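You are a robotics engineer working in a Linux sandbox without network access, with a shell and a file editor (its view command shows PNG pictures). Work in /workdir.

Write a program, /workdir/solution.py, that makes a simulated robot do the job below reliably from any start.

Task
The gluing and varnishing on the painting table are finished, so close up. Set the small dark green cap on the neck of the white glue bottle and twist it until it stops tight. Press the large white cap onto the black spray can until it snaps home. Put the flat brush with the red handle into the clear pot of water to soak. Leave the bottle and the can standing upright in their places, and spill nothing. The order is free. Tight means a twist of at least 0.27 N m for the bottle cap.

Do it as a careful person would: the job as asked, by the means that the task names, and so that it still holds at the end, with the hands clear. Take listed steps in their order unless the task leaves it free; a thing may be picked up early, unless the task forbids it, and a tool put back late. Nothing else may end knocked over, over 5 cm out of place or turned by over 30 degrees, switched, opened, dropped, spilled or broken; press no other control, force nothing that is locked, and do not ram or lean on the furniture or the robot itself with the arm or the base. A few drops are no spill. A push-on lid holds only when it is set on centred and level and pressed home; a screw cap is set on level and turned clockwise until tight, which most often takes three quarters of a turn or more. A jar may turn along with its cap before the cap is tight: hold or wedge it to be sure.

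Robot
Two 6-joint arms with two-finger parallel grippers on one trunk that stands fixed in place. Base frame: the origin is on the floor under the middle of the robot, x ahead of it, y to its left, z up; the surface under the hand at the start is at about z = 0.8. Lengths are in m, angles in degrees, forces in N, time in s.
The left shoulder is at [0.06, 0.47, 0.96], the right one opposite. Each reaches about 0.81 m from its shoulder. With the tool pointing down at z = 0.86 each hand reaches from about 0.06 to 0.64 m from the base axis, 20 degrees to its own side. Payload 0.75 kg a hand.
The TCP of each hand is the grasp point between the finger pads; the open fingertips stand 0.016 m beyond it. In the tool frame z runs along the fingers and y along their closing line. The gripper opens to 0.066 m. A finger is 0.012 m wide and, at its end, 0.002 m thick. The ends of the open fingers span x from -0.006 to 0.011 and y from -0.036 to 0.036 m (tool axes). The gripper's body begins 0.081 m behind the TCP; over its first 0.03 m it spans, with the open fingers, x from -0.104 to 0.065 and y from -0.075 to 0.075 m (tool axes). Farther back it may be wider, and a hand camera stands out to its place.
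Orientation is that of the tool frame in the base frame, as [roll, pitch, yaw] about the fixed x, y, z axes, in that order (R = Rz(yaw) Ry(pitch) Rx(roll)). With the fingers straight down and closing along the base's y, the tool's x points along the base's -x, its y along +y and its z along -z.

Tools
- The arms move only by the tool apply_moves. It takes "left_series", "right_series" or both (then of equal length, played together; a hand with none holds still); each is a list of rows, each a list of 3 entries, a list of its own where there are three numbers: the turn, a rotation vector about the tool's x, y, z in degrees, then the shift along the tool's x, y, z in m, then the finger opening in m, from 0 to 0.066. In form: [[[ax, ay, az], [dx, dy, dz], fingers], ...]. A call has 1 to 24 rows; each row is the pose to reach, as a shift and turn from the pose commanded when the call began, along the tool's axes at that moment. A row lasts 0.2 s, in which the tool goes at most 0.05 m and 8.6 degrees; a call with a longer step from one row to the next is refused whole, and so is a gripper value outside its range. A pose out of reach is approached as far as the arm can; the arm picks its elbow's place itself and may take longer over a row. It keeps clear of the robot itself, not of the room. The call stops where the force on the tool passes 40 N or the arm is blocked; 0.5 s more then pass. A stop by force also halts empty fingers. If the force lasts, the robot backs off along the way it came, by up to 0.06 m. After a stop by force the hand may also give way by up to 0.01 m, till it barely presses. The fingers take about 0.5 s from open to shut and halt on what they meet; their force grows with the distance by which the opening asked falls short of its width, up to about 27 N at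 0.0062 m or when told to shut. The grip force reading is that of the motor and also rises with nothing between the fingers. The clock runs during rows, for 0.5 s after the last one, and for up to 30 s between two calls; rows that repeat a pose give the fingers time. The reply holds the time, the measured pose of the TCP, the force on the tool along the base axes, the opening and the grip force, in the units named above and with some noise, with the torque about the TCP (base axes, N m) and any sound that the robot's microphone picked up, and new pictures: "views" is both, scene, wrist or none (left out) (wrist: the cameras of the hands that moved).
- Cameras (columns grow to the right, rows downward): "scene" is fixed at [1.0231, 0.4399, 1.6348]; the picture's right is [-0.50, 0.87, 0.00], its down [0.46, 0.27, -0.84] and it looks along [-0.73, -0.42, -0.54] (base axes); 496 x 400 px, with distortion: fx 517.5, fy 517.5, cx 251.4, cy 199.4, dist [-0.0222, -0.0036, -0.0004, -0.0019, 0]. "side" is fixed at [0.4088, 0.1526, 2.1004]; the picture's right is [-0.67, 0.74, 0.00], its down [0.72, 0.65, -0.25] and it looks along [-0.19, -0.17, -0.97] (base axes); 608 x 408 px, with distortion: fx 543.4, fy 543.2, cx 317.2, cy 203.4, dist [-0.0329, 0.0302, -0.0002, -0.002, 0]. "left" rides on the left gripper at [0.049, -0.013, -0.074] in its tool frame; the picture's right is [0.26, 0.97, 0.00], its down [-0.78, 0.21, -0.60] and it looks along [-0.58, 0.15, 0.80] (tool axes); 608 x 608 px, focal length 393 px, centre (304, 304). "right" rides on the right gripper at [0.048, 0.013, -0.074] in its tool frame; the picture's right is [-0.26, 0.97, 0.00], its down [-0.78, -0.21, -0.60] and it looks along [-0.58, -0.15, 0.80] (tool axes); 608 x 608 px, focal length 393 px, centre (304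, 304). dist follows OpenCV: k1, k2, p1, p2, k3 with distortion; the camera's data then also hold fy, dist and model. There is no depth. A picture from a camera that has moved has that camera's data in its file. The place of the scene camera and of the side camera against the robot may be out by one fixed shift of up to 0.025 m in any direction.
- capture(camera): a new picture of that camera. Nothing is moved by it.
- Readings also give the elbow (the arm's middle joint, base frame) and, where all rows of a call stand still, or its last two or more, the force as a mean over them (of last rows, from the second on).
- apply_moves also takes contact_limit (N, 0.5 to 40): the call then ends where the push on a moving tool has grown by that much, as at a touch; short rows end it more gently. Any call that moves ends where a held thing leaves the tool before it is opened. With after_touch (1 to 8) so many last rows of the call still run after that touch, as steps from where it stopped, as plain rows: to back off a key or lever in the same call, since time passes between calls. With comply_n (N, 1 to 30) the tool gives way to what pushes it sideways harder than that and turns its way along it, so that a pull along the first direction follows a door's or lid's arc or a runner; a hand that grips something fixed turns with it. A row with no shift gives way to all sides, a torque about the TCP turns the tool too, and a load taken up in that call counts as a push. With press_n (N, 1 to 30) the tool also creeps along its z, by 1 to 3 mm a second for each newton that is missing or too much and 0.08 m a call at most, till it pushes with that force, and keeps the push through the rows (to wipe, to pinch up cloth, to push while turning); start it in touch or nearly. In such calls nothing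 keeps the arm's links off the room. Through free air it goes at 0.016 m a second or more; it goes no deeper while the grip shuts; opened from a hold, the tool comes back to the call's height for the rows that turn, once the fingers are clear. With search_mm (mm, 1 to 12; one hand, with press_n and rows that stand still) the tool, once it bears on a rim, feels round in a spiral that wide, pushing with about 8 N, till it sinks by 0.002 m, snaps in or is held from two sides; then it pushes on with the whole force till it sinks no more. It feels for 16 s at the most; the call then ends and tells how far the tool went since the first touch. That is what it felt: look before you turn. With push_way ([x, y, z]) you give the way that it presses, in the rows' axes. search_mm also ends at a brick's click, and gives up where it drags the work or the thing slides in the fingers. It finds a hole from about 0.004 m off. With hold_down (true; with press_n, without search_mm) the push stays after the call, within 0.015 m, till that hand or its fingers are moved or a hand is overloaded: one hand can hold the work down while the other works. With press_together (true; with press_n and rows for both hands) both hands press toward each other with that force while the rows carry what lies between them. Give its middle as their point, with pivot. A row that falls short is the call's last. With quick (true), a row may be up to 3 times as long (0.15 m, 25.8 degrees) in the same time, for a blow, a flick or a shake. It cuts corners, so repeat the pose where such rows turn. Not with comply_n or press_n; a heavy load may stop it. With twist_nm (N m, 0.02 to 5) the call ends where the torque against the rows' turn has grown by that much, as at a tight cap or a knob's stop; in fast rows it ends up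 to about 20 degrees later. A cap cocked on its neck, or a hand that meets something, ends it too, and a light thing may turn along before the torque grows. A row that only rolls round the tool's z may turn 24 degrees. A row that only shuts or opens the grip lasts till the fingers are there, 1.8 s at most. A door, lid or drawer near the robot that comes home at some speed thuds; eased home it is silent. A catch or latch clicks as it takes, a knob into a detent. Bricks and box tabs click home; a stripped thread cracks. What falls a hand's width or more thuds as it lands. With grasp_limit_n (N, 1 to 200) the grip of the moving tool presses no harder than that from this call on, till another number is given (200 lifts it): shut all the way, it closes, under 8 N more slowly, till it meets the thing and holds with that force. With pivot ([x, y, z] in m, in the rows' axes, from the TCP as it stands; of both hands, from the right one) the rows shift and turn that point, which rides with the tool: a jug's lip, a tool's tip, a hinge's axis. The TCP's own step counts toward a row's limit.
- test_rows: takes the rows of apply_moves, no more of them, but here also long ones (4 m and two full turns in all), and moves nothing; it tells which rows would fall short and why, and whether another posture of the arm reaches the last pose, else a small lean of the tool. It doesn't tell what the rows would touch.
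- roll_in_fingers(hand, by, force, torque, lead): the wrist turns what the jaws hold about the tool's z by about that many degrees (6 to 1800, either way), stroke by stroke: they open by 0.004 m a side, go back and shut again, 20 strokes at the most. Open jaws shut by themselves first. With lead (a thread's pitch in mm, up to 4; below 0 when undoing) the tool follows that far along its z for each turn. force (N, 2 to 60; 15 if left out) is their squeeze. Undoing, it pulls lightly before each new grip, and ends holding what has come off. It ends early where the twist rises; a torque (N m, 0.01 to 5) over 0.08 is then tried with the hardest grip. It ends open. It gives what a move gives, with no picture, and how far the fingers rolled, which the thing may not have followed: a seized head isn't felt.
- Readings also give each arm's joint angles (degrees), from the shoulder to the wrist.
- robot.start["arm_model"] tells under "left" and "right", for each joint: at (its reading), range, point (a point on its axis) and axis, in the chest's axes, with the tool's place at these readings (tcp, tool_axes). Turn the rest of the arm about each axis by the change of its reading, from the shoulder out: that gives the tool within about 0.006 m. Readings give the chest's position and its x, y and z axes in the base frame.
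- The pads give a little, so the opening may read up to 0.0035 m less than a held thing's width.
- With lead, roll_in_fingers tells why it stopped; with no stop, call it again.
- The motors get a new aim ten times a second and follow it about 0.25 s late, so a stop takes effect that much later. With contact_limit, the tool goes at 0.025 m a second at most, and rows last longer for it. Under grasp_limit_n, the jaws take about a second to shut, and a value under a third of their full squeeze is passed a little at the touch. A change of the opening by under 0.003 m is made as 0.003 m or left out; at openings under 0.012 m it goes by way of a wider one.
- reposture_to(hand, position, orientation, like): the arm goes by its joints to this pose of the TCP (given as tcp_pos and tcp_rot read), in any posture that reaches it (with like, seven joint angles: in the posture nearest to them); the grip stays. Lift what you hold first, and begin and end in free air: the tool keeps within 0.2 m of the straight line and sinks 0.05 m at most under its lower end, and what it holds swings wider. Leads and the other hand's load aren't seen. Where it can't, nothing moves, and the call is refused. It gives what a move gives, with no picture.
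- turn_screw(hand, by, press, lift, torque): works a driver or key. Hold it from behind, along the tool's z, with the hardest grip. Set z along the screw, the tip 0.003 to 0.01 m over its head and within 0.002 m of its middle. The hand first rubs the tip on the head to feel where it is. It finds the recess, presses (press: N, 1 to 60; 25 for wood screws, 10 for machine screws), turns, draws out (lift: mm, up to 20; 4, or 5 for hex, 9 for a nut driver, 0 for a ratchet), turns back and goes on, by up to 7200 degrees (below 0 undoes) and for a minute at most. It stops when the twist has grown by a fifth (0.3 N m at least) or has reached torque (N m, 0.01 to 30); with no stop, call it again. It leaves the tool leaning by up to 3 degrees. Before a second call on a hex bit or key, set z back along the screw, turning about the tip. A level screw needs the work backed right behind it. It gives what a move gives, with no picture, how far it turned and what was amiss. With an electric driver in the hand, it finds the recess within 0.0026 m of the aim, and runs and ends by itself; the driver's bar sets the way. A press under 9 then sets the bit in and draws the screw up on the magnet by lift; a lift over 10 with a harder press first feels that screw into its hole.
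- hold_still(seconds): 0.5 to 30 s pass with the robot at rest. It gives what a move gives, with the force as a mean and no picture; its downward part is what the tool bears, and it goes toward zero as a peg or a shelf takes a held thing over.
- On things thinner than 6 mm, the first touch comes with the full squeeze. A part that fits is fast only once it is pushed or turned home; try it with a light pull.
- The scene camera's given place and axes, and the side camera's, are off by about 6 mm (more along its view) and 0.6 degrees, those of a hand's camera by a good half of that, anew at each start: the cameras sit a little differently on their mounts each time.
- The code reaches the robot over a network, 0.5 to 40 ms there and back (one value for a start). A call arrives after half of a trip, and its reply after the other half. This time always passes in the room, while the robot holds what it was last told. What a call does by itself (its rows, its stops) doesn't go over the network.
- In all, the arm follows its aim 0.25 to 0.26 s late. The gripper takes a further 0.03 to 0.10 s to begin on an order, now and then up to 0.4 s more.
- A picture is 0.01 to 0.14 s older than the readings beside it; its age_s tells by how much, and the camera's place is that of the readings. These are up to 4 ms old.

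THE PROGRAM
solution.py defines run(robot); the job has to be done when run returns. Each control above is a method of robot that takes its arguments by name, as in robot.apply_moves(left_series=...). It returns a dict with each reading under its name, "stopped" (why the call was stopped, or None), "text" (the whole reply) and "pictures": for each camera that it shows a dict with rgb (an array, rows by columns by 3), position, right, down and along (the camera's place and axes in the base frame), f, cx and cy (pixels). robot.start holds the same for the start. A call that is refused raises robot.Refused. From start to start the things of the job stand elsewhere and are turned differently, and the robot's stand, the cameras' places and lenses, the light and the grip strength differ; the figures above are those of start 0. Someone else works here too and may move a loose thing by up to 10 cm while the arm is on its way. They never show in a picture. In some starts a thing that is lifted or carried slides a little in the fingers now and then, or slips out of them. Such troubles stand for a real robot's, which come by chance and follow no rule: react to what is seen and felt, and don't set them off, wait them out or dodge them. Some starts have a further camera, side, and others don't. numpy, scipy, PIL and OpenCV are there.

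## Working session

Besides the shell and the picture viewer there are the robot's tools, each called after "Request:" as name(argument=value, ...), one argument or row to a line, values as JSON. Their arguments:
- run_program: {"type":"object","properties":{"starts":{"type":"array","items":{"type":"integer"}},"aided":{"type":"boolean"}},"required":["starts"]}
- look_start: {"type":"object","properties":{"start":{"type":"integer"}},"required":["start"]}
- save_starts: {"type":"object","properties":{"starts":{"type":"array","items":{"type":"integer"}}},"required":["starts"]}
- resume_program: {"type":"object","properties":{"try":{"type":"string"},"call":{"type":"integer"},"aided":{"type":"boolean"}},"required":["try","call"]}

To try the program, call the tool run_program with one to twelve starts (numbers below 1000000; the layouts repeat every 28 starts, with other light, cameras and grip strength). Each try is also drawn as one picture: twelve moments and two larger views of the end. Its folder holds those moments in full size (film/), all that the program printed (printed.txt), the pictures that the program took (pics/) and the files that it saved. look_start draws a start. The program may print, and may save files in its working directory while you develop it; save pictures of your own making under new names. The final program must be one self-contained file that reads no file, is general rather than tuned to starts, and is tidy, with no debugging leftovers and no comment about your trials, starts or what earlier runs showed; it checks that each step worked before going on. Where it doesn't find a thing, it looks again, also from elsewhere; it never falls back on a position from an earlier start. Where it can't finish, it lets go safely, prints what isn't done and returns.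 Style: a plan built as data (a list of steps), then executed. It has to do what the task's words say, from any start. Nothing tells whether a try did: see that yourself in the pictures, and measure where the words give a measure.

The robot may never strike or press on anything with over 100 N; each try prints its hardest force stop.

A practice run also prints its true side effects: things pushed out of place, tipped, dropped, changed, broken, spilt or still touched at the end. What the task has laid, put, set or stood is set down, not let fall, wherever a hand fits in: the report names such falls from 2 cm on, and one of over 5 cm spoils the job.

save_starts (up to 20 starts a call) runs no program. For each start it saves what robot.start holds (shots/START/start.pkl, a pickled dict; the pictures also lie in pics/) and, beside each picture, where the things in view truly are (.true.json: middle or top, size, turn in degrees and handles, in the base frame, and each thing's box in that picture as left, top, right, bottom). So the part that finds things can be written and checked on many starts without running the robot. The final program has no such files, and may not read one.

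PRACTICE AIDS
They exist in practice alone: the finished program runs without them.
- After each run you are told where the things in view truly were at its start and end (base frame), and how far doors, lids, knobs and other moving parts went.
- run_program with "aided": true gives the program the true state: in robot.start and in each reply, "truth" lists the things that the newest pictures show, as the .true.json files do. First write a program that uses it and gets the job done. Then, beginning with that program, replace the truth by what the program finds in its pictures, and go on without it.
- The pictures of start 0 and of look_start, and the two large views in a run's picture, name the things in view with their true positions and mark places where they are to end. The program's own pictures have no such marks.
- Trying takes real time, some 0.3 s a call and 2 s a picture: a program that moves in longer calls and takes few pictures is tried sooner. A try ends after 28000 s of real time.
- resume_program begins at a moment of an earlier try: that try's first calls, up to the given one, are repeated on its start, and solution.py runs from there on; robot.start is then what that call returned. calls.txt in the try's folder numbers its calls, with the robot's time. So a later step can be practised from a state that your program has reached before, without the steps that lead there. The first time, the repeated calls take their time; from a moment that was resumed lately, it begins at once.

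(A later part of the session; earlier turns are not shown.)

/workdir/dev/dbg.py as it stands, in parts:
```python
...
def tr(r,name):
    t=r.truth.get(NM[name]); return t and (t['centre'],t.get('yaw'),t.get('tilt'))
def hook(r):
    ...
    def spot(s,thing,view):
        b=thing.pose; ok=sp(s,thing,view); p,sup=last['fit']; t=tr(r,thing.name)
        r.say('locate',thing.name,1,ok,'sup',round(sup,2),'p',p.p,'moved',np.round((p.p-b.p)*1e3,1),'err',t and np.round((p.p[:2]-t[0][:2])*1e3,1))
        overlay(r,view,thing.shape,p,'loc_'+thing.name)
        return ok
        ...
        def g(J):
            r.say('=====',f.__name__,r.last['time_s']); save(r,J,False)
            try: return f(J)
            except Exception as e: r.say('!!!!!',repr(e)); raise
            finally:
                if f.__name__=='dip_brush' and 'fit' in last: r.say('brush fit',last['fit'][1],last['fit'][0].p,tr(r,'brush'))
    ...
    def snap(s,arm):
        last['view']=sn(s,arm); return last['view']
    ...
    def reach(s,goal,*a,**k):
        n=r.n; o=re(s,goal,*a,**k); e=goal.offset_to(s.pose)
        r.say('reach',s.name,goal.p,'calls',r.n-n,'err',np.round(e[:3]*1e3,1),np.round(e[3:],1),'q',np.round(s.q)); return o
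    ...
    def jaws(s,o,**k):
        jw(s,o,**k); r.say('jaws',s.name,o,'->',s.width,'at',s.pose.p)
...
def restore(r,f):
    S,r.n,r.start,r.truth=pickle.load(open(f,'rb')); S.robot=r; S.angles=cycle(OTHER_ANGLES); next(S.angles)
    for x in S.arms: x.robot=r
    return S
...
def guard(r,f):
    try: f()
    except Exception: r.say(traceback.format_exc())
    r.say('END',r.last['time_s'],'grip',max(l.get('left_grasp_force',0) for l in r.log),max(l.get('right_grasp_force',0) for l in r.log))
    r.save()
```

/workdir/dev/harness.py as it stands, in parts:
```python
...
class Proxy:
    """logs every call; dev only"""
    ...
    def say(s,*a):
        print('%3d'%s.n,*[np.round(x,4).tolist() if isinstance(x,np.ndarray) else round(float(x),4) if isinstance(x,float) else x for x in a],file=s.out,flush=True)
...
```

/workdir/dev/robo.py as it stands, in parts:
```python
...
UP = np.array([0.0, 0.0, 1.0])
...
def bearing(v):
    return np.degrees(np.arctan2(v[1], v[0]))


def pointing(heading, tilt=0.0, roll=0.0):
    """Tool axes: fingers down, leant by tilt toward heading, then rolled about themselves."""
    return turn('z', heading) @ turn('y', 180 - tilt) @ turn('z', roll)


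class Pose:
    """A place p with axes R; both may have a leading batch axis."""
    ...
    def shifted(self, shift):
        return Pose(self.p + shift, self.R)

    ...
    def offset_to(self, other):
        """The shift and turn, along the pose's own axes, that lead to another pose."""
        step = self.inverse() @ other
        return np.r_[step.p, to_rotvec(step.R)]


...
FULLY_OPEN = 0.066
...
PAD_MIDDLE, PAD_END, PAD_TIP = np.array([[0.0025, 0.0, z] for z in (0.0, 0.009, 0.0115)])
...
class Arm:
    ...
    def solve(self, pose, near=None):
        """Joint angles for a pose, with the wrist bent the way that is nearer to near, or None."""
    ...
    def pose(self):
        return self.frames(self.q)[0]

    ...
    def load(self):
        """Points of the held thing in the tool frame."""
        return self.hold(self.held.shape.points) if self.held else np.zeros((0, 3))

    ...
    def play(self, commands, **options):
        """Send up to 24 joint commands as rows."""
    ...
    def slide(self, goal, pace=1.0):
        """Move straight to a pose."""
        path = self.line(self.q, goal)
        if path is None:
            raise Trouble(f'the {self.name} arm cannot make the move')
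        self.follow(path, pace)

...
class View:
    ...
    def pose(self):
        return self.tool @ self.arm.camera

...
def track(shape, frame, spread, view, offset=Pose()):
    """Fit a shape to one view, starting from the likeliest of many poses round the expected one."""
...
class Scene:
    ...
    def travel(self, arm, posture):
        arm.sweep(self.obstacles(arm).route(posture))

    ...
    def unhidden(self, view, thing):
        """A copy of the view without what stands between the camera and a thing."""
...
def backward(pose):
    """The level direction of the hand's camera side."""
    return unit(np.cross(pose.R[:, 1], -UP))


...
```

```bash
cd /workdir/runs; grep -A1 -E "offered|pressed|eased|open$|back$" 030_start42/dev.txt | grep right | cut -c1-220; grep -E "^ (3[3-9]|4[0-9]|5[0-9]|6[01]) " 029_start38/dev.txt | cut -c1-170
```

```text
 59     right p [0.3126, -0.1994, 1.0387] F [5.8, 5.0, -2.0] M [-0.01, -0.09, -0.06] w 0.0641 q6 0.8 ([0.315, -0.202, 0.905], -3.0, 0) ([0.315, -0.201, 1.022], -80.0, 4)
 64     right p [0.3117, -0.2003, 1.0319] F [-4.7, -7.6, 10.1] M [0.59, -0.06, 0.0] w 0.0641 q6 0.9 ([0.314, -0.202, 0.905], -3.0, 0) ([0.314, -0.202, 1.016], -81.0, 0)
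 66     right p [0.3116, -0.2005, 1.0319] F [-3.0, -5.1, 8.4] M [0.61, -0.14, -0.03] w 0.0641 q6 1.0 ([0.314, -0.202, 0.905], -3.0, 0) ([0.314, -0.202, 1.016], -81.0, 0)
 68     right p [0.3111, -0.2013, 1.0216] F [0.6, 0.8, 4.8] M [0.17, -0.28, -0.05] w 0.0661 q6 0.6 ([0.315, -0.202, 0.905], -3.0, 0) ([0.315, -0.202, 1.016], -81.0, 0)
 70     right p [0.3083, -0.2044, 1.0205] F [-0.5, -2.0, -0.9] M [0.25, -0.22, 0.02] w 0.0661 q6 0.6 ([0.315, -0.202, 0.905], -3.0, 0) ([0.315, -0.202, 1.016], -81.0, 0)
 72     right p [0.3062, -0.2069, 1.0208] F [-4.3, -6.5, -8.3] M [0.3, -0.13, -0.03] w 0.0661 q6 0.8 ([0.315, -0.202, 0.905], -3.0, 0) ([0.315, -0.202, 1.016], -81.0, 0)
 74     right p [0.3042, -0.2078, 1.0235] F [-4.1, -2.5, -9.5] M [0.17, -0.31, -0.01] w 0.0661 q6 0.3 ([0.314, -0.202, 0.905], -3.0, 0) ([0.314, -0.202, 1.016], -81.0, 0)
 76     right p [0.3038, -0.2097, 1.0269] F [-0.8, -2.8, -9.8] M [0.31, -0.15, 0.02] w 0.0661 q6 0.3 ([0.315, -0.202, 0.905], -3.0, 0) ([0.315, -0.202, 1.016], -81.0, 0)
 78     right p [0.302, -0.2106, 1.0309] F [0.7, -1.7, -8.8] M [0.21, -0.26, 0.0] w 0.0661 q6 0.5 ([0.315, -0.202, 0.905], -3.0, 0) ([0.314, -0.202, 1.016], -81.0, 0)
 80     right p [0.3011, -0.2119, 1.0357] F [0.6, -0.9, -9.4] M [0.2, -0.28, 0.0] w 0.0661 q6 0.6 ([0.315, -0.202, 0.905], -3.0, 0) ([0.314, -0.202, 1.016], -81.0, 0)
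 82     right p [0.2995, -0.2128, 1.041] F [0.5, -1.4, -9.3] M [0.25, -0.26, -0.01] w 0.0661 q6 0.7 ([0.314, -0.202, 0.905], -3.0, 0) ([0.314, -0.202, 1.016], -81.0, 0)
 84     right p [0.2989, -0.2132, 1.0464] F [0.8, -0.5, -10.4] M [0.24, -0.22, 0.03] w 0.0661 q6 0.8 ([0.315, -0.202, 0.905], -3.0, 0) ([0.314, -0.202, 1.016], -81.0, 0)
 33 LOCATE bottle 16 True sup 0.54 p [0.4567, 0.2011, 0.7995] moved None err [-2.3, 0.1]
 33 LOCATE bottle cap 16 True sup 0.55 p [0.3371, 0.2297, 0.7993] moved None err [-2.9, -0.3]
 33 LOCATE can 16 True sup 0.49 p [0.4487, -0.1885, 0.799] moved None err [-2.3, 1.5]
 33 LOCATE can cap 16 True sup 0.77 p [0.357, -0.2085, 0.7992] moved None err [-3.0, 1.5]
 33 LOCATE pot 16 True sup 0.48 p [0.3817, 0.0868, 0.8009] moved None err [-2.3, 0.8]
 33 LOCATE brush 16 True sup 0.62 p [0.2735, -0.1175, 0.8004] moved None err [-2.5, 0.5]
 33 ===== take_can_cap 65.2
 35 locate can cap 1 True sup 0.74 p [0.3631, -0.2065, 0.7974] moved [6.1, 2.0, -1.8] err [3.1, 3.5]
 38 reach right [0.337, -0.2167, 0.881] calls 3 err [-0.6, -0.2, 0.4] [0.2, -0.4, 0.1] q [53.0, 1.0, 138.0, -76.0, 20.0, 100.0]
 40 reach right [0.337, -0.2167, 0.841] calls 2 err [0.2, 0.1, 0.3] [0.1, 0.2, 0.1] q [53.0, 8.0, 140.0, -100.0, 20.0, 125.0]
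 41 locate can cap 1 True sup 0.43 p [0.3592, -0.2074, 0.8021] moved [-4.0, -0.9, 4.7] err [-0.8, 2.6]
 46 reach right [0.333, -0.2176, 0.8457] calls 5 err [0.5, -1.3, -0.8] [0.4, -0.0, 0.3] q [53.0, 7.0, 141.0, -97.0, 20.0, 123.0]
 48 reach right [0.3609, -0.2067, 0.8457] calls 2 err [-0.1, 0.8, 0.6] [-0.0, 0.4, 0.1] q [50.0, 10.0, 135.0, -93.0, 18.0, 116.0]
 49 locate can cap 1 True sup 0.61 p [0.374, -0.2016, 0.8055] moved [14.9, 5.8, 3.5] err [-1.0, 1.4]
 50 reach right [0.3758, -0.2009, 0.8491] calls 1 err [0.3, 0.8, 0.0] [-0.1, 0.2, -0.0] q [49.0, 11.0, 132.0, -89.0, 17.0, 111.0]
 51 locate can cap 1 True sup 0.75 p [0.3895, -0.195, 0.8048] moved [15.5, 6.6, -0.8] err [0.5, 2.0]
 52 reach right [0.3913, -0.1943, 0.8484] calls 1 err [0.4, 1.8, -0.0] [-0.2, 0.3, 0.0] q [47.0, 13.0, 129.0, -85.0, 16.0, 106.0]
 53 locate can cap 1 True sup 0.73 p [0.4038, -0.1872, 0.8038] moved [14.3, 7.8, -1.0] err [0.8, 2.8]
 56 reach right [0.4056, -0.1865, 0.8474] calls 3 err [-1.0, 0.4, 0.3] [0.2, -0.1, 0.4] q [46.0, 16.0, 125.0, -83.0, 16.0, 103.0]
 57 locate can cap 1 True sup 0.73 p [0.4037, -0.1871, 0.802] moved [-0.1, 0.1, -1.8] err [0.7, 1.9]
 58 jaws right 0.0 -> 0.064 at [0.4058, -0.186, 0.8476]
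 60 reach right [0.4058, -0.186, 0.8726] calls 2 err [-0.1, -0.8, 0.3] [0.3, -0.1, -0.1] q [47.0, 12.0, 124.0, -68.0, 18.0, 87.0]
 61 hold can cap sup 0.89 p [34.2, 0.2, 34.7] change [3.1, 0.4, 1.2] [0.0, 0.3, -0.0] w 0.064 truth ([0.403, -0.19, 0.852], -112.0, 0)
 61 ===== press_can_cap 114.2
```

View /workdir/runs/030_start42/film.png

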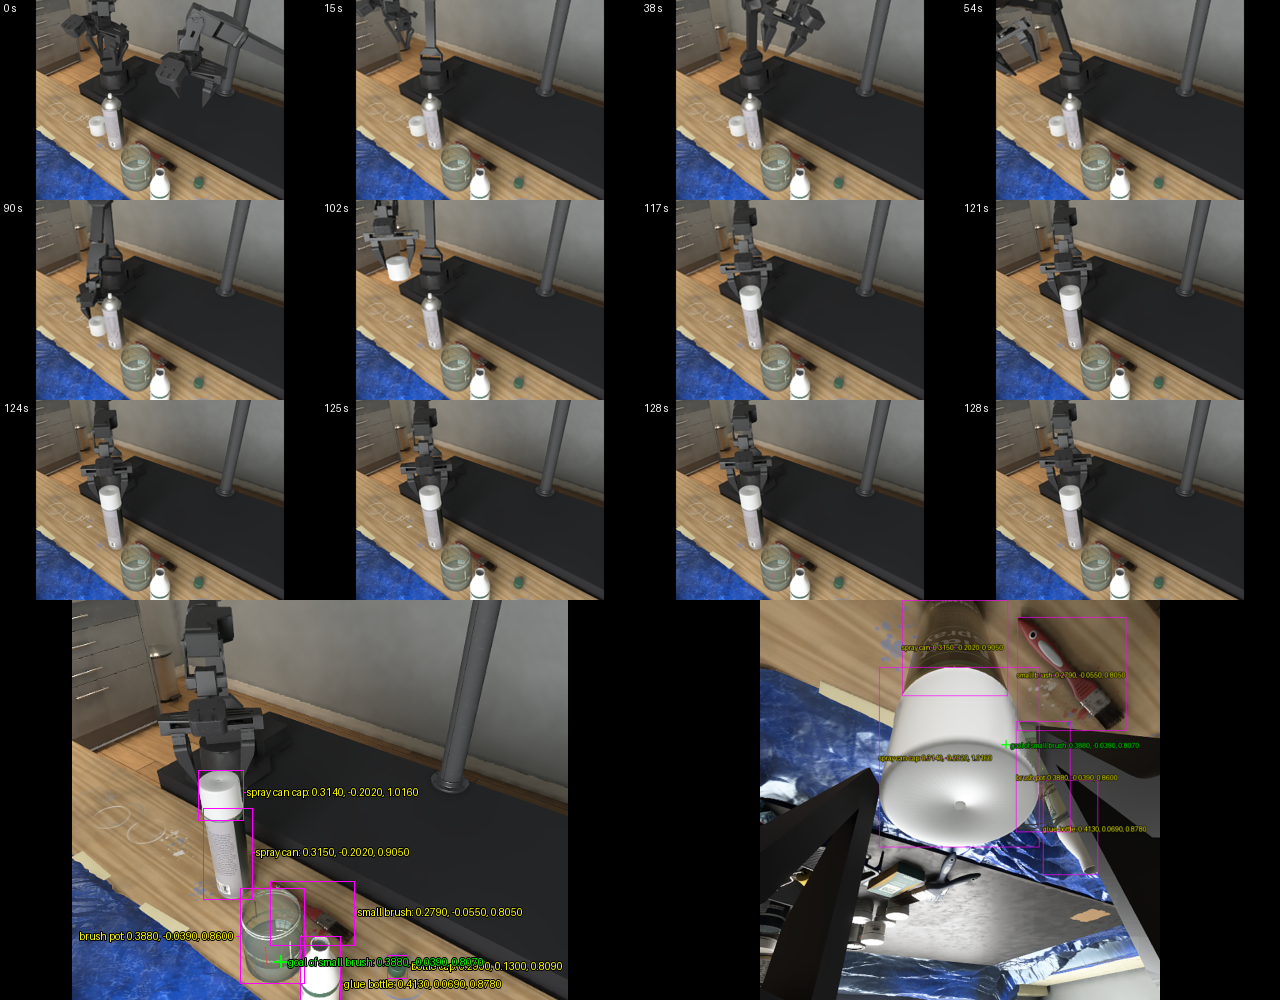

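```bash
cd /workdir/dev; cat > e1.py <<'E'
import sys; sys.path.insert(0,'/workdir/dev')
import dbg,robo
from dbg import *
def run(robot):
    r=dbg.Proxy(robot); dbg.hook(r)
    def go():
        J=restore(r,'/workdir/runs/029_start42/ck_033.pkl'); a=J.right; cap=J.can_cap
        def look(t):
            J.spot(cap,J.snap(a)); r.say('**',t,'w',a.width,'F',a.force,'tip',round(1e3*(a.pose([[0.0025,0,.016]])[0,2]-.8),1),tr(r,'can cap'))
        def width():
            a.opening=0.; a.play([a.command]*10,grasp_limit_n=3); w=a.width; a.opening=FULLY_OPEN; a.play([a.command]*3,grasp_limit_n=200); r.say('** light width',w)
        first=True
        for tilt,side,rise in ((45,0,0),(45,1,.014),(45,-1,.014),(30,1,0),(30,-1,.014),(15,1,.016),(45,0,.014)):
            r.say('** ------',tilt,side,rise)
            def G():
                p=cap.pose.p*[1,1,0]+UP*.842
                return Pose(p,pointing(bearing(p-a.shoulder)-35+4*side,tilt))@Pose(-PAD_MIDDLE)
            b=backward(G()); lat=G().R[:,1]*.001*side
            if first: J.travel(a,a.solve(G().shifted(.04*b+.06*UP))); first=False
            a.reach(G().shifted(.035*b+.05*UP),.5); a.reach(G().shifted(.035*b+rise*UP),.5); look('beside')
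            a.reach(G().shifted(.035*b+rise*UP+lat),.3,.0007)
            a.reach(G().shifted(rise*UP+lat),.25); look('swept')
            if rise:
                width(); a.reach(G(),.25); look('down')
            width()
            a.reach(a.pose.shifted(.05*UP+.01*b),.3); look('out')
    dbg.guard(r,go)
E
cp e1.py ../solution.py
```

```text
(no output)
```

Request:
resume_program(
  try="029_start42",
  call=33,
  aided=true,
)

```text
start 42: the program ran to its end; ended at 239 s after 137 calls; force stops 0; side effects: spray matt/cap is still touched; picture: runs/031_start42/film.png
truly, at the start (base frame, m): glue bottle middle [0.413, 0.069, 0.878], turned 42.0 degrees; spray can middle [0.315, -0.202, 0.905], turned -3.0 degrees; small brush middle [0.279, -0.055, 0.805], turned 84.0 degrees; brush pot middle [0.388, -0.039, 0.86], turned 105.0 degrees; spray nozzle middle [0.315, -0.202, 1.022], slid to -0.0 (shut 0.0, open 0.003); bottle cap middle [0.29, 0.13, 0.809], turned -90.0 degrees; spray can cap middle [0.31, -0.31, 0.827], turned -90.0 degrees
truly, at the end (base frame, m): glue bottle middle [0.413, 0.069, 0.878], turned 42.0 degrees; spray can middle [0.34, -0.194, 0.905], turned 35.0 degrees; small brush middle [0.279, -0.055, 0.805], turned 84.0 degrees; brush pot middle [0.388, -0.039, 0.86], turned 105.0 degrees; spray can cap middle [0.413, -0.317, 0.89], turned -91.0 degrees; spray nozzle middle [0.34, -0.194, 1.022], slid to -0.0 (shut 0.0, open 0.003); cotton rag middle [0.769, -0.35, 0.825], its own corners [[0.72, -0.329, 0.815], [0.719, -0.339, 0.815], [0.815, -0.389, 0.82], [0.82, -0.315, 0.825]], 31% lying open; bottle cap middle [0.29, 0.13, 0.809], turned -90.0 degrees
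truly, parts that move: spray nozzle slides from 0 (shut) to 3 (open) mm: -0 at the start, -0 to -0 on the way, -0 at the end
```

```bash
cd /workdir/runs; grep -E "\*\*|Error|Trouble|>>" 031_start42/dev.txt | cut -c1-150
```

```text
 33 ** ------ 45 0 0
 39 ** beside w 0.0661 F [1.6, -2.0, -6.1] tip 30.3 ([0.31, -0.31, 0.827], -90.0, 0)
 42 ** swept w 0.0661 F [-8.0, -6.9, 3.6] tip 29.6 ([0.326, -0.311, 0.827], -91.0, 0)
 44 ** light width 0.0653
 46 ** out w 0.0661 F [1.6, -1.6, -10.1] tip 80.6 ([0.328, -0.311, 0.827], -91.0, 0)
 46 ** ------ 45 1 0.014
 50 ** beside w 0.0661 F [2.4, 1.4, 6.5] tip 44.1 ([0.328, -0.311, 0.827], -91.0, 0)
 55 ** swept w 0.0661 F [-3.1, -0.6, -9.3] tip 43.4 ([0.345, -0.31, 0.829], -91.0, 0)
 57 ** light width 0.0653
 59 ** down w 0.0661 F [-7.9, -8.1, 5.4] tip 29.6 ([0.36, -0.311, 0.827], -92.0, 0)
 61 ** light width 0.0652
 63 ** out w 0.0661 F [-0.8, -1.3, -10.1] tip 79.6 ([0.361, -0.311, 0.827], -92.0, 0)
 63 ** ------ 45 -1 0.014
 68 ** beside w 0.0661 F [1.9, 6.4, 1.0] tip 44.3 ([0.361, -0.311, 0.827], -92.0, 0)
 73 ** swept w 0.0661 F [-3.6, -2.8, -7.4] tip 43.9 ([0.377, -0.315, 0.827], -95.0, 0)
 75 ** light width 0.0655
 78 ** down w 0.0661 F [8.1, 5.8, -3.3] tip 30.6 ([0.379, -0.314, 0.827], -93.0, 0)
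 80 ** light width 0.0648
 83 ** out w 0.0648 F [-3.4, -6.1, -3.0] tip 80.2 ([0.367, -0.313, 0.877], -93.0, 0)
 83 ** ------ 30 1 0
 87 ** beside w 0.0652 F [0.8, 3.9, 5.4] tip 27.8 ([0.355, -0.312, 0.828], -86.0, 3)
 93 ** swept w 0.065 F [-1.6, -0.5, -9.3] tip 26.4 ([0.39, -0.314, 0.828], -85.0, 0)
 95 ** light width 0.065
 99 ** out w 0.065 F [5.4, 5.0, -2.9] tip 78.7 ([0.381, -0.311, 0.88], -85.0, 1)
 99 ** ------ 30 -1 0.014
104 ** beside w 0.065 F [0.6, 1.7, 6.6] tip 41.4 ([0.366, -0.307, 0.843], -94.0, 1)
112 ** swept w 0.065 F [-1.9, -3.2, -8.3] tip 41.8 ([0.401, -0.318, 0.843], -94.0, 1)
114 ** light width 0.065
117 ** down w 0.065 F [8.5, 5.4, -2.0] tip 27.9 ([0.401, -0.316, 0.829], -94.0, 1)
119 ** light width 0.065
122 ** out w 0.065 F [1.4, -1.0, -6.9] tip 77.5 ([0.39, -0.315, 0.879], -94.0, 0)
122 ** ------ 15 1 0.016
127 ** beside w 0.065 F [11.5, 5.2, -6.7] tip 42.4 ([0.374, -0.314, 0.843], -87.0, 15)
135 ** swept w 0.065 F [-12.4, -4.3, -0.6] tip 41.6 ([0.408, -0.317, 0.843], -87.0, 15)
137 ** light width 0.065
140 ** down w 0.065 F [2.7, 1.6, 6.7] tip 25.7 ([0.409, -0.317, 0.829], -86.0, 3)
142 ** light width 0.0648
145 ** out w 0.0648 F [-0.7, -0.8, -10.5] tip 74.7 ([0.398, -0.316, 0.877], -85.0, 1)
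145 ** ------ 45 0 0.014
150 ** beside w 0.0648 F [1.8, 1.3, 7.0] tip 44.1 ([0.386, -0.312, 0.848], -91.0, 30)
158 ** swept w 0.0648 F [-0.3, 1.8, -6.7] tip 44.5 ([0.422, -0.318, 0.848], -90.0, 30)
160 ** light width 0.0648
164 ** down w 0.065 F [6.4, 4.4, 8.6] tip 31.7 ([0.423, -0.318, 0.84], -91.0, 30)
166 ** light width 0.065
170 ** out w 0.065 F [-2.7, -2.0, -6.6] tip 80.2 ([0.413, -0.317, 0.89], -91.0, 31)
```

```bash
cd /workdir/runs; for s in 19 33 42 50 52; do echo == $s; sed -n '/===== take_can_cap/,/===== press_can/p' 029_start$s/dev.txt | grep -E "locate can cap|jaws|hold" | cut -c1-130; done; python - <<'E'
import pickle
for s in (19,33,42,50,52):
  print(s,end=': ');p=None
  for l in pickle.load(open(f'/workdir/runs/029_start{s}/log.pkl','rb'))[30:110]:
    for t in l.get('truth') or []:
        if t['name']=='spray can cap' and l['call']=='capture' and t['centre'][2]<.9 and t['centre']!=p: p=t['centre'];print(l['n'],t['centre'],t['yaw'],t['tilt'],end='; ')
  print()
E
grep -h -A12 '"spray can cap"' /workdir/shots/0/*scene*.true.json /workdir/shots/0/pics/*scene*.true.json 2>/dev/null | tr -d '\n ' | cut -c1-300
```

```text
== 19
 36 locate can cap 1 True sup 0.81 p [0.4125, -0.3038, 0.8002] moved [1.8, 0.6, 0.4] err [2.5, 6.2]
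 39 locate can cap 1 True sup 0.62 p [0.4127, -0.3035, 0.8014] moved [0.2, 0.3, 1.2] err [2.7, 6.5]
 43 locate can cap 1 True sup 0.78 p [0.4213, -0.2972, 0.8006] moved [8.7, 6.4, -0.9] err [1.3, 5.8]
 45 locate can cap 1 True sup 0.74 p [0.4213, -0.296, 0.8004] moved [-0.1, 1.2, -0.1] err [2.3, 6.0]
 46 jaws right 0.0 -> 0.0643 at [0.4229, -0.294, 0.844]
 48 hold can cap sup 0.92 p [24.2, 0.2, 37.3] change [0.1, 0.5, 1.0] [-0.2, 1.2, 0.1] w 0.0643 truth ([0.421, -0.301, 0.852], -87.
== 33
 35 locate can cap 1 True sup 0.9 p [0.3658, -0.2602, 0.8014] moved [0.0, 1.6, 0.6] err [5.8, -0.2]
 38 locate can cap 1 True sup 0.81 p [0.3657, -0.2597, 0.8012] moved [-0.1, 0.5, -0.2] err [5.7, 0.3]
 43 locate can cap 1 True sup 0.83 p [0.3676, -0.25, 0.801] moved [1.9, 9.7, -0.1] err [5.6, -0.0]
 45 locate can cap 1 True sup 0.86 p [0.3713, -0.2409, 0.8018] moved [3.7, 9.1, 0.8] err [5.3, 0.1]
 47 locate can cap 1 True sup 0.82 p [0.3746, -0.2328, 0.8013] moved [3.3, 8.2, -0.6] err [5.6, 0.2]
 49 locate can cap 1 True sup 0.82 p [0.3759, -0.2284, 0.8011] moved [1.3, 4.3, -0.2] err [5.9, 0.6]
 50 jaws right 0.0 -> 0.0647 at [0.3759, -0.2295, 0.844]
 55 hold can cap sup 0.9 p [9.6, 0.2, 42.0] change [-0.3, -0.2, 0.2] [-0.3, 1.0, 0.1] w 0.0647 truth ([0.371, -0.229, 0.854], -85.
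== 42
 35 locate can cap 1 True sup 0.88 p [0.3047, -0.3115, 0.8] moved [1.7, -0.7, -1.5] err [-5.3, -1.5]
 38 locate can cap 1 True sup 0.82 p [0.3055, -0.3119, 0.7988] moved [0.9, -0.4, -1.2] err [-4.5, -1.9]
 46 locate can cap 1 True sup 0.84 p [0.306, -0.3117, 0.7996] moved [0.5, 0.2, 0.9] err [-5.0, -1.7]
 47 jaws right 0.0 -> 0.0644 at [0.3083, -0.3093, 0.8432]
 49 hold can cap sup 0.93 p [14.9, -0.1, 40.3] change [0.5, 0.7, -1.0] [-0.4, 1.0, 0.1] w 0.0644 truth ([0.311, -0.309, 0.853], -9
== 50
 35 locate can cap 1 True sup 0.91 p [0.3144, -0.2581, 0.8027] moved [1.1, 0.5, 0.8] err [4.4, 1.9]
 39 locate can cap 1 True sup 0.78 p [0.3146, -0.2576, 0.8023] moved [0.1, 0.5, -0.4] err [4.6, 2.4]
 43 locate can cap 1 True sup 0.74 p [0.315, -0.2568, 0.8024] moved [0.5, 0.8, 0.1] err [4.0, 2.2]
 44 jaws right 0.0 -> 0.0648 at [0.3163, -0.2559, 0.8454]
 46 hold can cap sup 0.9 p [12.3, -0.0, 41.4] change [-0.2, -0.6, 0.3] [-0.2, 0.5, 0.0] w 0.0648 truth ([0.311, -0.261, 0.851], -9
== 52
 36 locate can cap 1 True sup 0.74 p [0.3648, -0.1564, 0.8022] moved [1.9, 1.2, 1.8] err [4.8, 3.6]
 43 locate can cap 1 True sup 0.82 p [0.3644, -0.1561, 0.8021] moved [-0.4, 0.3, -0.1] err [4.4, 3.9]
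 49 locate can cap 1 False sup 0.46 p [0.3699, -0.1415, 0.8053] moved [5.4, 14.7, 3.2] err [3.9, 2.5]
 50 jaws right 0.066 -> 0.066 at [0.3661, -0.1536, 0.8453]
 91 locate can cap 1 True sup 0.5 p [0.3755, -0.1386, 0.8007] moved [6.4, 1.9, 0.2] err [9.5, 4.4]
 97 locate can cap 1 True sup 0.58 p [0.372, -0.1419, 0.8031] moved [-3.5, -3.2, 2.4] err [4.0, 3.1]
104 locate can cap 1 True sup 0.74 p [0.3736, -0.141, 0.8035] moved [1.7, 0.9, 0.4] err [5.6, 4.0]
105 jaws right 0.0 -> 0.0638 at [0.3752, -0.1409, 0.8466]
107 hold can cap sup 0.8 p [35.1, -0.4, 26.1] change [1.4, -1.1, -0.9] [0.1, 2.0, -0.1] w 0.0638 truth ([0.369, -0.146, 0.85], -91
19: 31 [0.41, -0.31, 0.827] -90.0 0; 43 [0.42, -0.303, 0.827] -89.0 0; 45 [0.419, -0.302, 0.827] -88.0 0; 48 [0.421, -0.301, 0.852] -87.0 0; 
33: 31 [0.36, -0.26, 0.827] -90.0 0; 43 [0.362, -0.25, 0.827] -88.0 0; 45 [0.366, -0.241, 0.828] -88.0 0; 47 [0.369, -0.233, 0.827] -87.0 0; 49 [0.37, -0.229, 0.827] -85.0 0; 55 [0.371, -0.229, 0.854] -85.0 0; 
42: 31 [0.31, -0.31, 0.827] -90.0 0; 46 [0.311, -0.31, 0.827] -91.0 0; 49 [0.311, -0.309, 0.853] -91.0 0; 
50: 31 [0.31, -0.26, 0.827] -90.0 0; 43 [0.311, -0.259, 0.827] -90.0 0; 46 [0.311, -0.261, 0.851] -90.0 0; 
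52: 31 [0.36, -0.16, 0.827] -90.0 0; 49 [0.366, -0.144, 0.828] -91.0 0; 55 [0.366, -0.143, 0.827] -91.0 0; 97 [0.368, -0.145, 0.827] -91.0 0; 107 [0.369, -0.146, 0.85] -91.0 1; 
{"time_s":0.0,"things":[{"name":"gluebottle","centre":[0.346,0.194,0.878],"size":[0.054,0.054,0.157],"yaw":95.0,"tilt":0,"foot_top_z":[0.8,0.957],"box":[295,298,326,367]},{"name":"spraycan","centre":[0.325,-0.206,0.905],"size":[0.064,0.064,0.21],"yaw":14.0,"tilt":0,"foot_top_z":[0.8,1.01],"box":[137
```

```bash
cd /workdir/dev; cat > e1.py <<'E'
import sys; sys.path.insert(0,'/workdir/dev')
import dbg,robo
from dbg import *
def run(robot):
    r=dbg.Proxy(robot); dbg.hook(r)
    def go():
        J=restore(r,'/workdir/runs/029_start42/ck_033.pkl'); a=J.right; cap=J.can_cap; home=cap.pose
        def look():
            v=J.snap(a); p,s=track(cap.shape,cap.pose,cap.spread*[2,2,.5,1,1,1],J.unhidden(v,cap)); cap.pose=p; return tr(r,'can cap')
        first=True
        for tilt,head,side,pace in ((45,22,0,.25),(45,22,0,1),(45,22,0,2.5),(45,30,0,.25),(45,30,0,1),(45,30,0,2.5),(45,38,0,.25),(45,38,0,1),(45,38,0,2.5),(45,30,1.5,2.5),(45,30,-1.5,2.5),(30,26,0,2.5),(30,26,2,2.5),(30,26,-2,2.5),(15,34,1,2.5),(15,34,-1,2.5)):
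            def G():
                p=cap.pose.p*[1,1,0]+UP*.842
                return Pose(p,pointing(head,tilt))@Pose(-PAD_MIDDLE)
            b=backward(G()); lat=G().R[:,1]*.001*side
            if first: J.travel(a,a.solve(G().shifted(.04*b+.06*UP))); first=False
            a.reach(G().shifted(.035*b),.5); t0=look()
            a.reach(G().shifted(.035*b+lat),.3,.0007); g=G().shifted(lat)
            a.slide(g,pace); e=g.offset_to(a.pose); t1=look(); d=(np.array(t1[0])-t0[0])*1e3
            r.say('**',tilt,head,side,pace,'pushed',round(-d@b,1),'lat',round(d@g.R[:,1],1),'yaw',t0[1],t1[1],'tilt',t1[2],'hand err',e[:3]*1e3)
            a.jaws(0.); w=a.width; a.reach(a.pose.shifted((home.p-cap.pose.p)*[1,1,0]+.002*UP),.5); a.jaws(FULLY_OPEN); cap.pose=home; t1=look()
            a.slide(a.pose.shifted(.04*b),pace); t2=look(); r.say('**      w',w,'exit drag',round((np.array(t2[0])-t1[0])@b*1e3,1))
    dbg.guard(r,go)
E
cp e1.py ../solution.py
```

```text
(no output)
```

Request:
resume_program(
  try="029_start42",
  call=33,
  aided=true,
)

```text
start 42: the program ran to its end; ended at 111 s after 47 calls; force stops 0; side effects: none; picture: runs/032_start42/film.png
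truly, at the start (base frame, m): glue bottle middle [0.413, 0.069, 0.878], turned 42.0 degrees; spray can middle [0.315, -0.202, 0.905], turned -3.0 degrees; small brush middle [0.279, -0.055, 0.805], turned 84.0 degrees; brush pot middle [0.388, -0.039, 0.86], turned 105.0 degrees; spray nozzle middle [0.315, -0.202, 1.022], slid to -0.0 (shut 0.0, open 0.003); bottle cap middle [0.29, 0.13, 0.809], turned -90.0 degrees; spray can cap middle [0.31, -0.31, 0.827], turned -90.0 degrees
truly, at the end (base frame, m): glue bottle middle [0.413, 0.069, 0.878], turned 42.0 degrees; spray can middle [0.315, -0.202, 0.905], turned -3.0 degrees; small brush middle [0.279, -0.055, 0.805], turned 84.0 degrees; brush pot middle [0.388, -0.039, 0.86], turned 105.0 degrees; spray can cap middle [0.308, -0.309, 0.827], turned -90.0 degrees; spray nozzle middle [0.315, -0.202, 1.022], slid to -0.0 (shut 0.0, open 0.003); bottle cap middle [0.29, 0.13, 0.809], turned -90.0 degrees
truly, parts that move: spray nozzle slides from 0 (shut) to 3 (open) mm: -0 at the start, -0 to -0 on the way, -0 at the end
```

```bash
cd /workdir/runs; grep -E "\*\*|Error|Trouble|>>" 032_start42/dev.txt | cut -c1-150
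```

```text
 44 ** 45 22 0 0.25 pushed 11.3 lat -1.3 yaw -90.0 -92.0 tilt 0 hand err [7.1223, -0.8904, 0.1368]
 51 **      w 0.0644 exit drag 0.0
 60 ** 45 22 0 1 pushed 17.1 lat -0.4 yaw -92.0 -92.0 tilt 0 hand err [1.0515, -0.0419, -1.1594]
 67 **      w 0.0644 exit drag 0.0
 73 ** 45 22 0 2.5 pushed 15.8 lat -1.0 yaw -91.0 -91.0 tilt 0 hand err [0.497, 0.3279, -0.044]
 80 **      w 0.0646 exit drag 2.6
    n=r.n; o=re(s,goal,*a,**k); e=goal.offset_to(s.pose)
    raise Trouble(f'the {self.name} arm cannot make the move')
robo.Trouble: the right arm cannot make the move
```

```bash
cd /workdir/runs; python - <<'E'
import pickle,glob,numpy as np
from scipy.spatial.transform import Rotation as Ro
rows=[]
for d in sorted(glob.glob('0[0-3]*_start*')):
  try: log=pickle.load(open(d+'/log.pkl','rb'))
  except Exception: continue
  last=None; prev=None
  for l in log:
    if 'right_tcp_pos' in l: last=l
    for t in l.get('truth') or []:
        if t['name']=='spray can cap' and l['call']=='capture' and t['centre'][2]<.832 and last:
            p=np.array(last['right_tcp_pos']); R=Ro.from_euler('xyz',last['right_tcp_rot'],degrees=True).as_matrix(); c=np.array(t['centre'])
            if np.linalg.norm((p-c)[:2])<.026 and p[2]<.87 and last['right_gripper_width']>.0655 and prev is not None:
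                y=R[:,1]; h=np.degrees(np.arctan2(y[1],y[0]))-90
                print(d,l['n'],'head %.0f capyaw %.0f rel %.0f tilt %.0f yz %.1f pushed %.0f'%(h,t['yaw'],h-t['yaw']-90,np.degrees(np.arccos(-R[2,2])),np.degrees(y[2]),1e3*np.linalg.norm((c-prev)[:2])))
            prev=c
E
```

```text
019_start1 44 head 39 capyaw -90 rel 39 tilt 1 yz -0.2 pushed 0
019_start1 46 head 40 capyaw -90 rel 40 tilt 1 yz -0.2 pushed 0
019_start1 48 head 39 capyaw -90 rel 39 tilt 1 yz -0.5 pushed 0
019_start1 50 head 39 capyaw -90 rel 39 tilt 1 yz -0.5 pushed 0
019_start1 52 head 40 capyaw -90 rel 40 tilt 0 yz -0.3 pushed 0
020_start1 40 head -6 capyaw -90 rel -6 tilt 1 yz -0.6 pushed 0
021_start1 40 head -6 capyaw -90 rel -6 tilt 1 yz -0.7 pushed 0
026_start19 99 head 64 capyaw -92 rel 66 tilt 28 yz -3.7 pushed 0
026_start24 228 head 65 capyaw -82 rel 57 tilt 36 yz 2.8 pushed 0
029_start19 39 head 53 capyaw -90 rel 53 tilt 29 yz -3.8 pushed 0
029_start19 43 head 53 capyaw -89 rel 52 tilt 28 yz -4.2 pushed 12
029_start19 45 head 53 capyaw -88 rel 51 tilt 29 yz -4.0 pushed 1
029_start33 43 head 66 capyaw -88 rel 64 tilt 16 yz 4.5 pushed 10
029_start33 45 head 66 capyaw -88 rel 64 tilt 16 yz 4.5 pushed 10
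029_start33 47 head 66 capyaw -87 rel 63 tilt 16 yz 4.6 pushed 9
029_start33 49 head 66 capyaw -85 rel 61 tilt 16 yz 4.2 pushed 4
029_start38 49 head 26 capyaw -92 rel 28 tilt 40 yz -0.9 pushed 17
029_start38 51 head 26 capyaw -93 rel 29 tilt 40 yz -1.0 pushed 15
029_start38 53 head 26 capyaw -94 rel 30 tilt 40 yz -0.9 pushed 16
029_start38 57 head 25 capyaw -112 rel 47 tilt 40 yz -1.0 pushed 1
029_start42 46 head 33 capyaw -91 rel 34 tilt 17 yz 1.2 pushed 1
029_start50 43 head 54 capyaw -90 rel 54 tilt 16 yz 4.3 pushed 1
029_start52 43 head 73 capyaw -90 rel 73 tilt 36 yz 2.7 pushed 0
029_start52 49 head 73 capyaw -91 rel 74 tilt 36 yz 3.1 pushed 17
029_start52 97 head 34 capyaw -91 rel 35 tilt 48 yz 2.0 pushed 3
029_start52 104 head 34 capyaw -91 rel 35 tilt 48 yz 2.1 pushed 0
031_start42 73 head -11 capyaw -95 rel -6 tilt 42 yz 0.1 pushed 16
```

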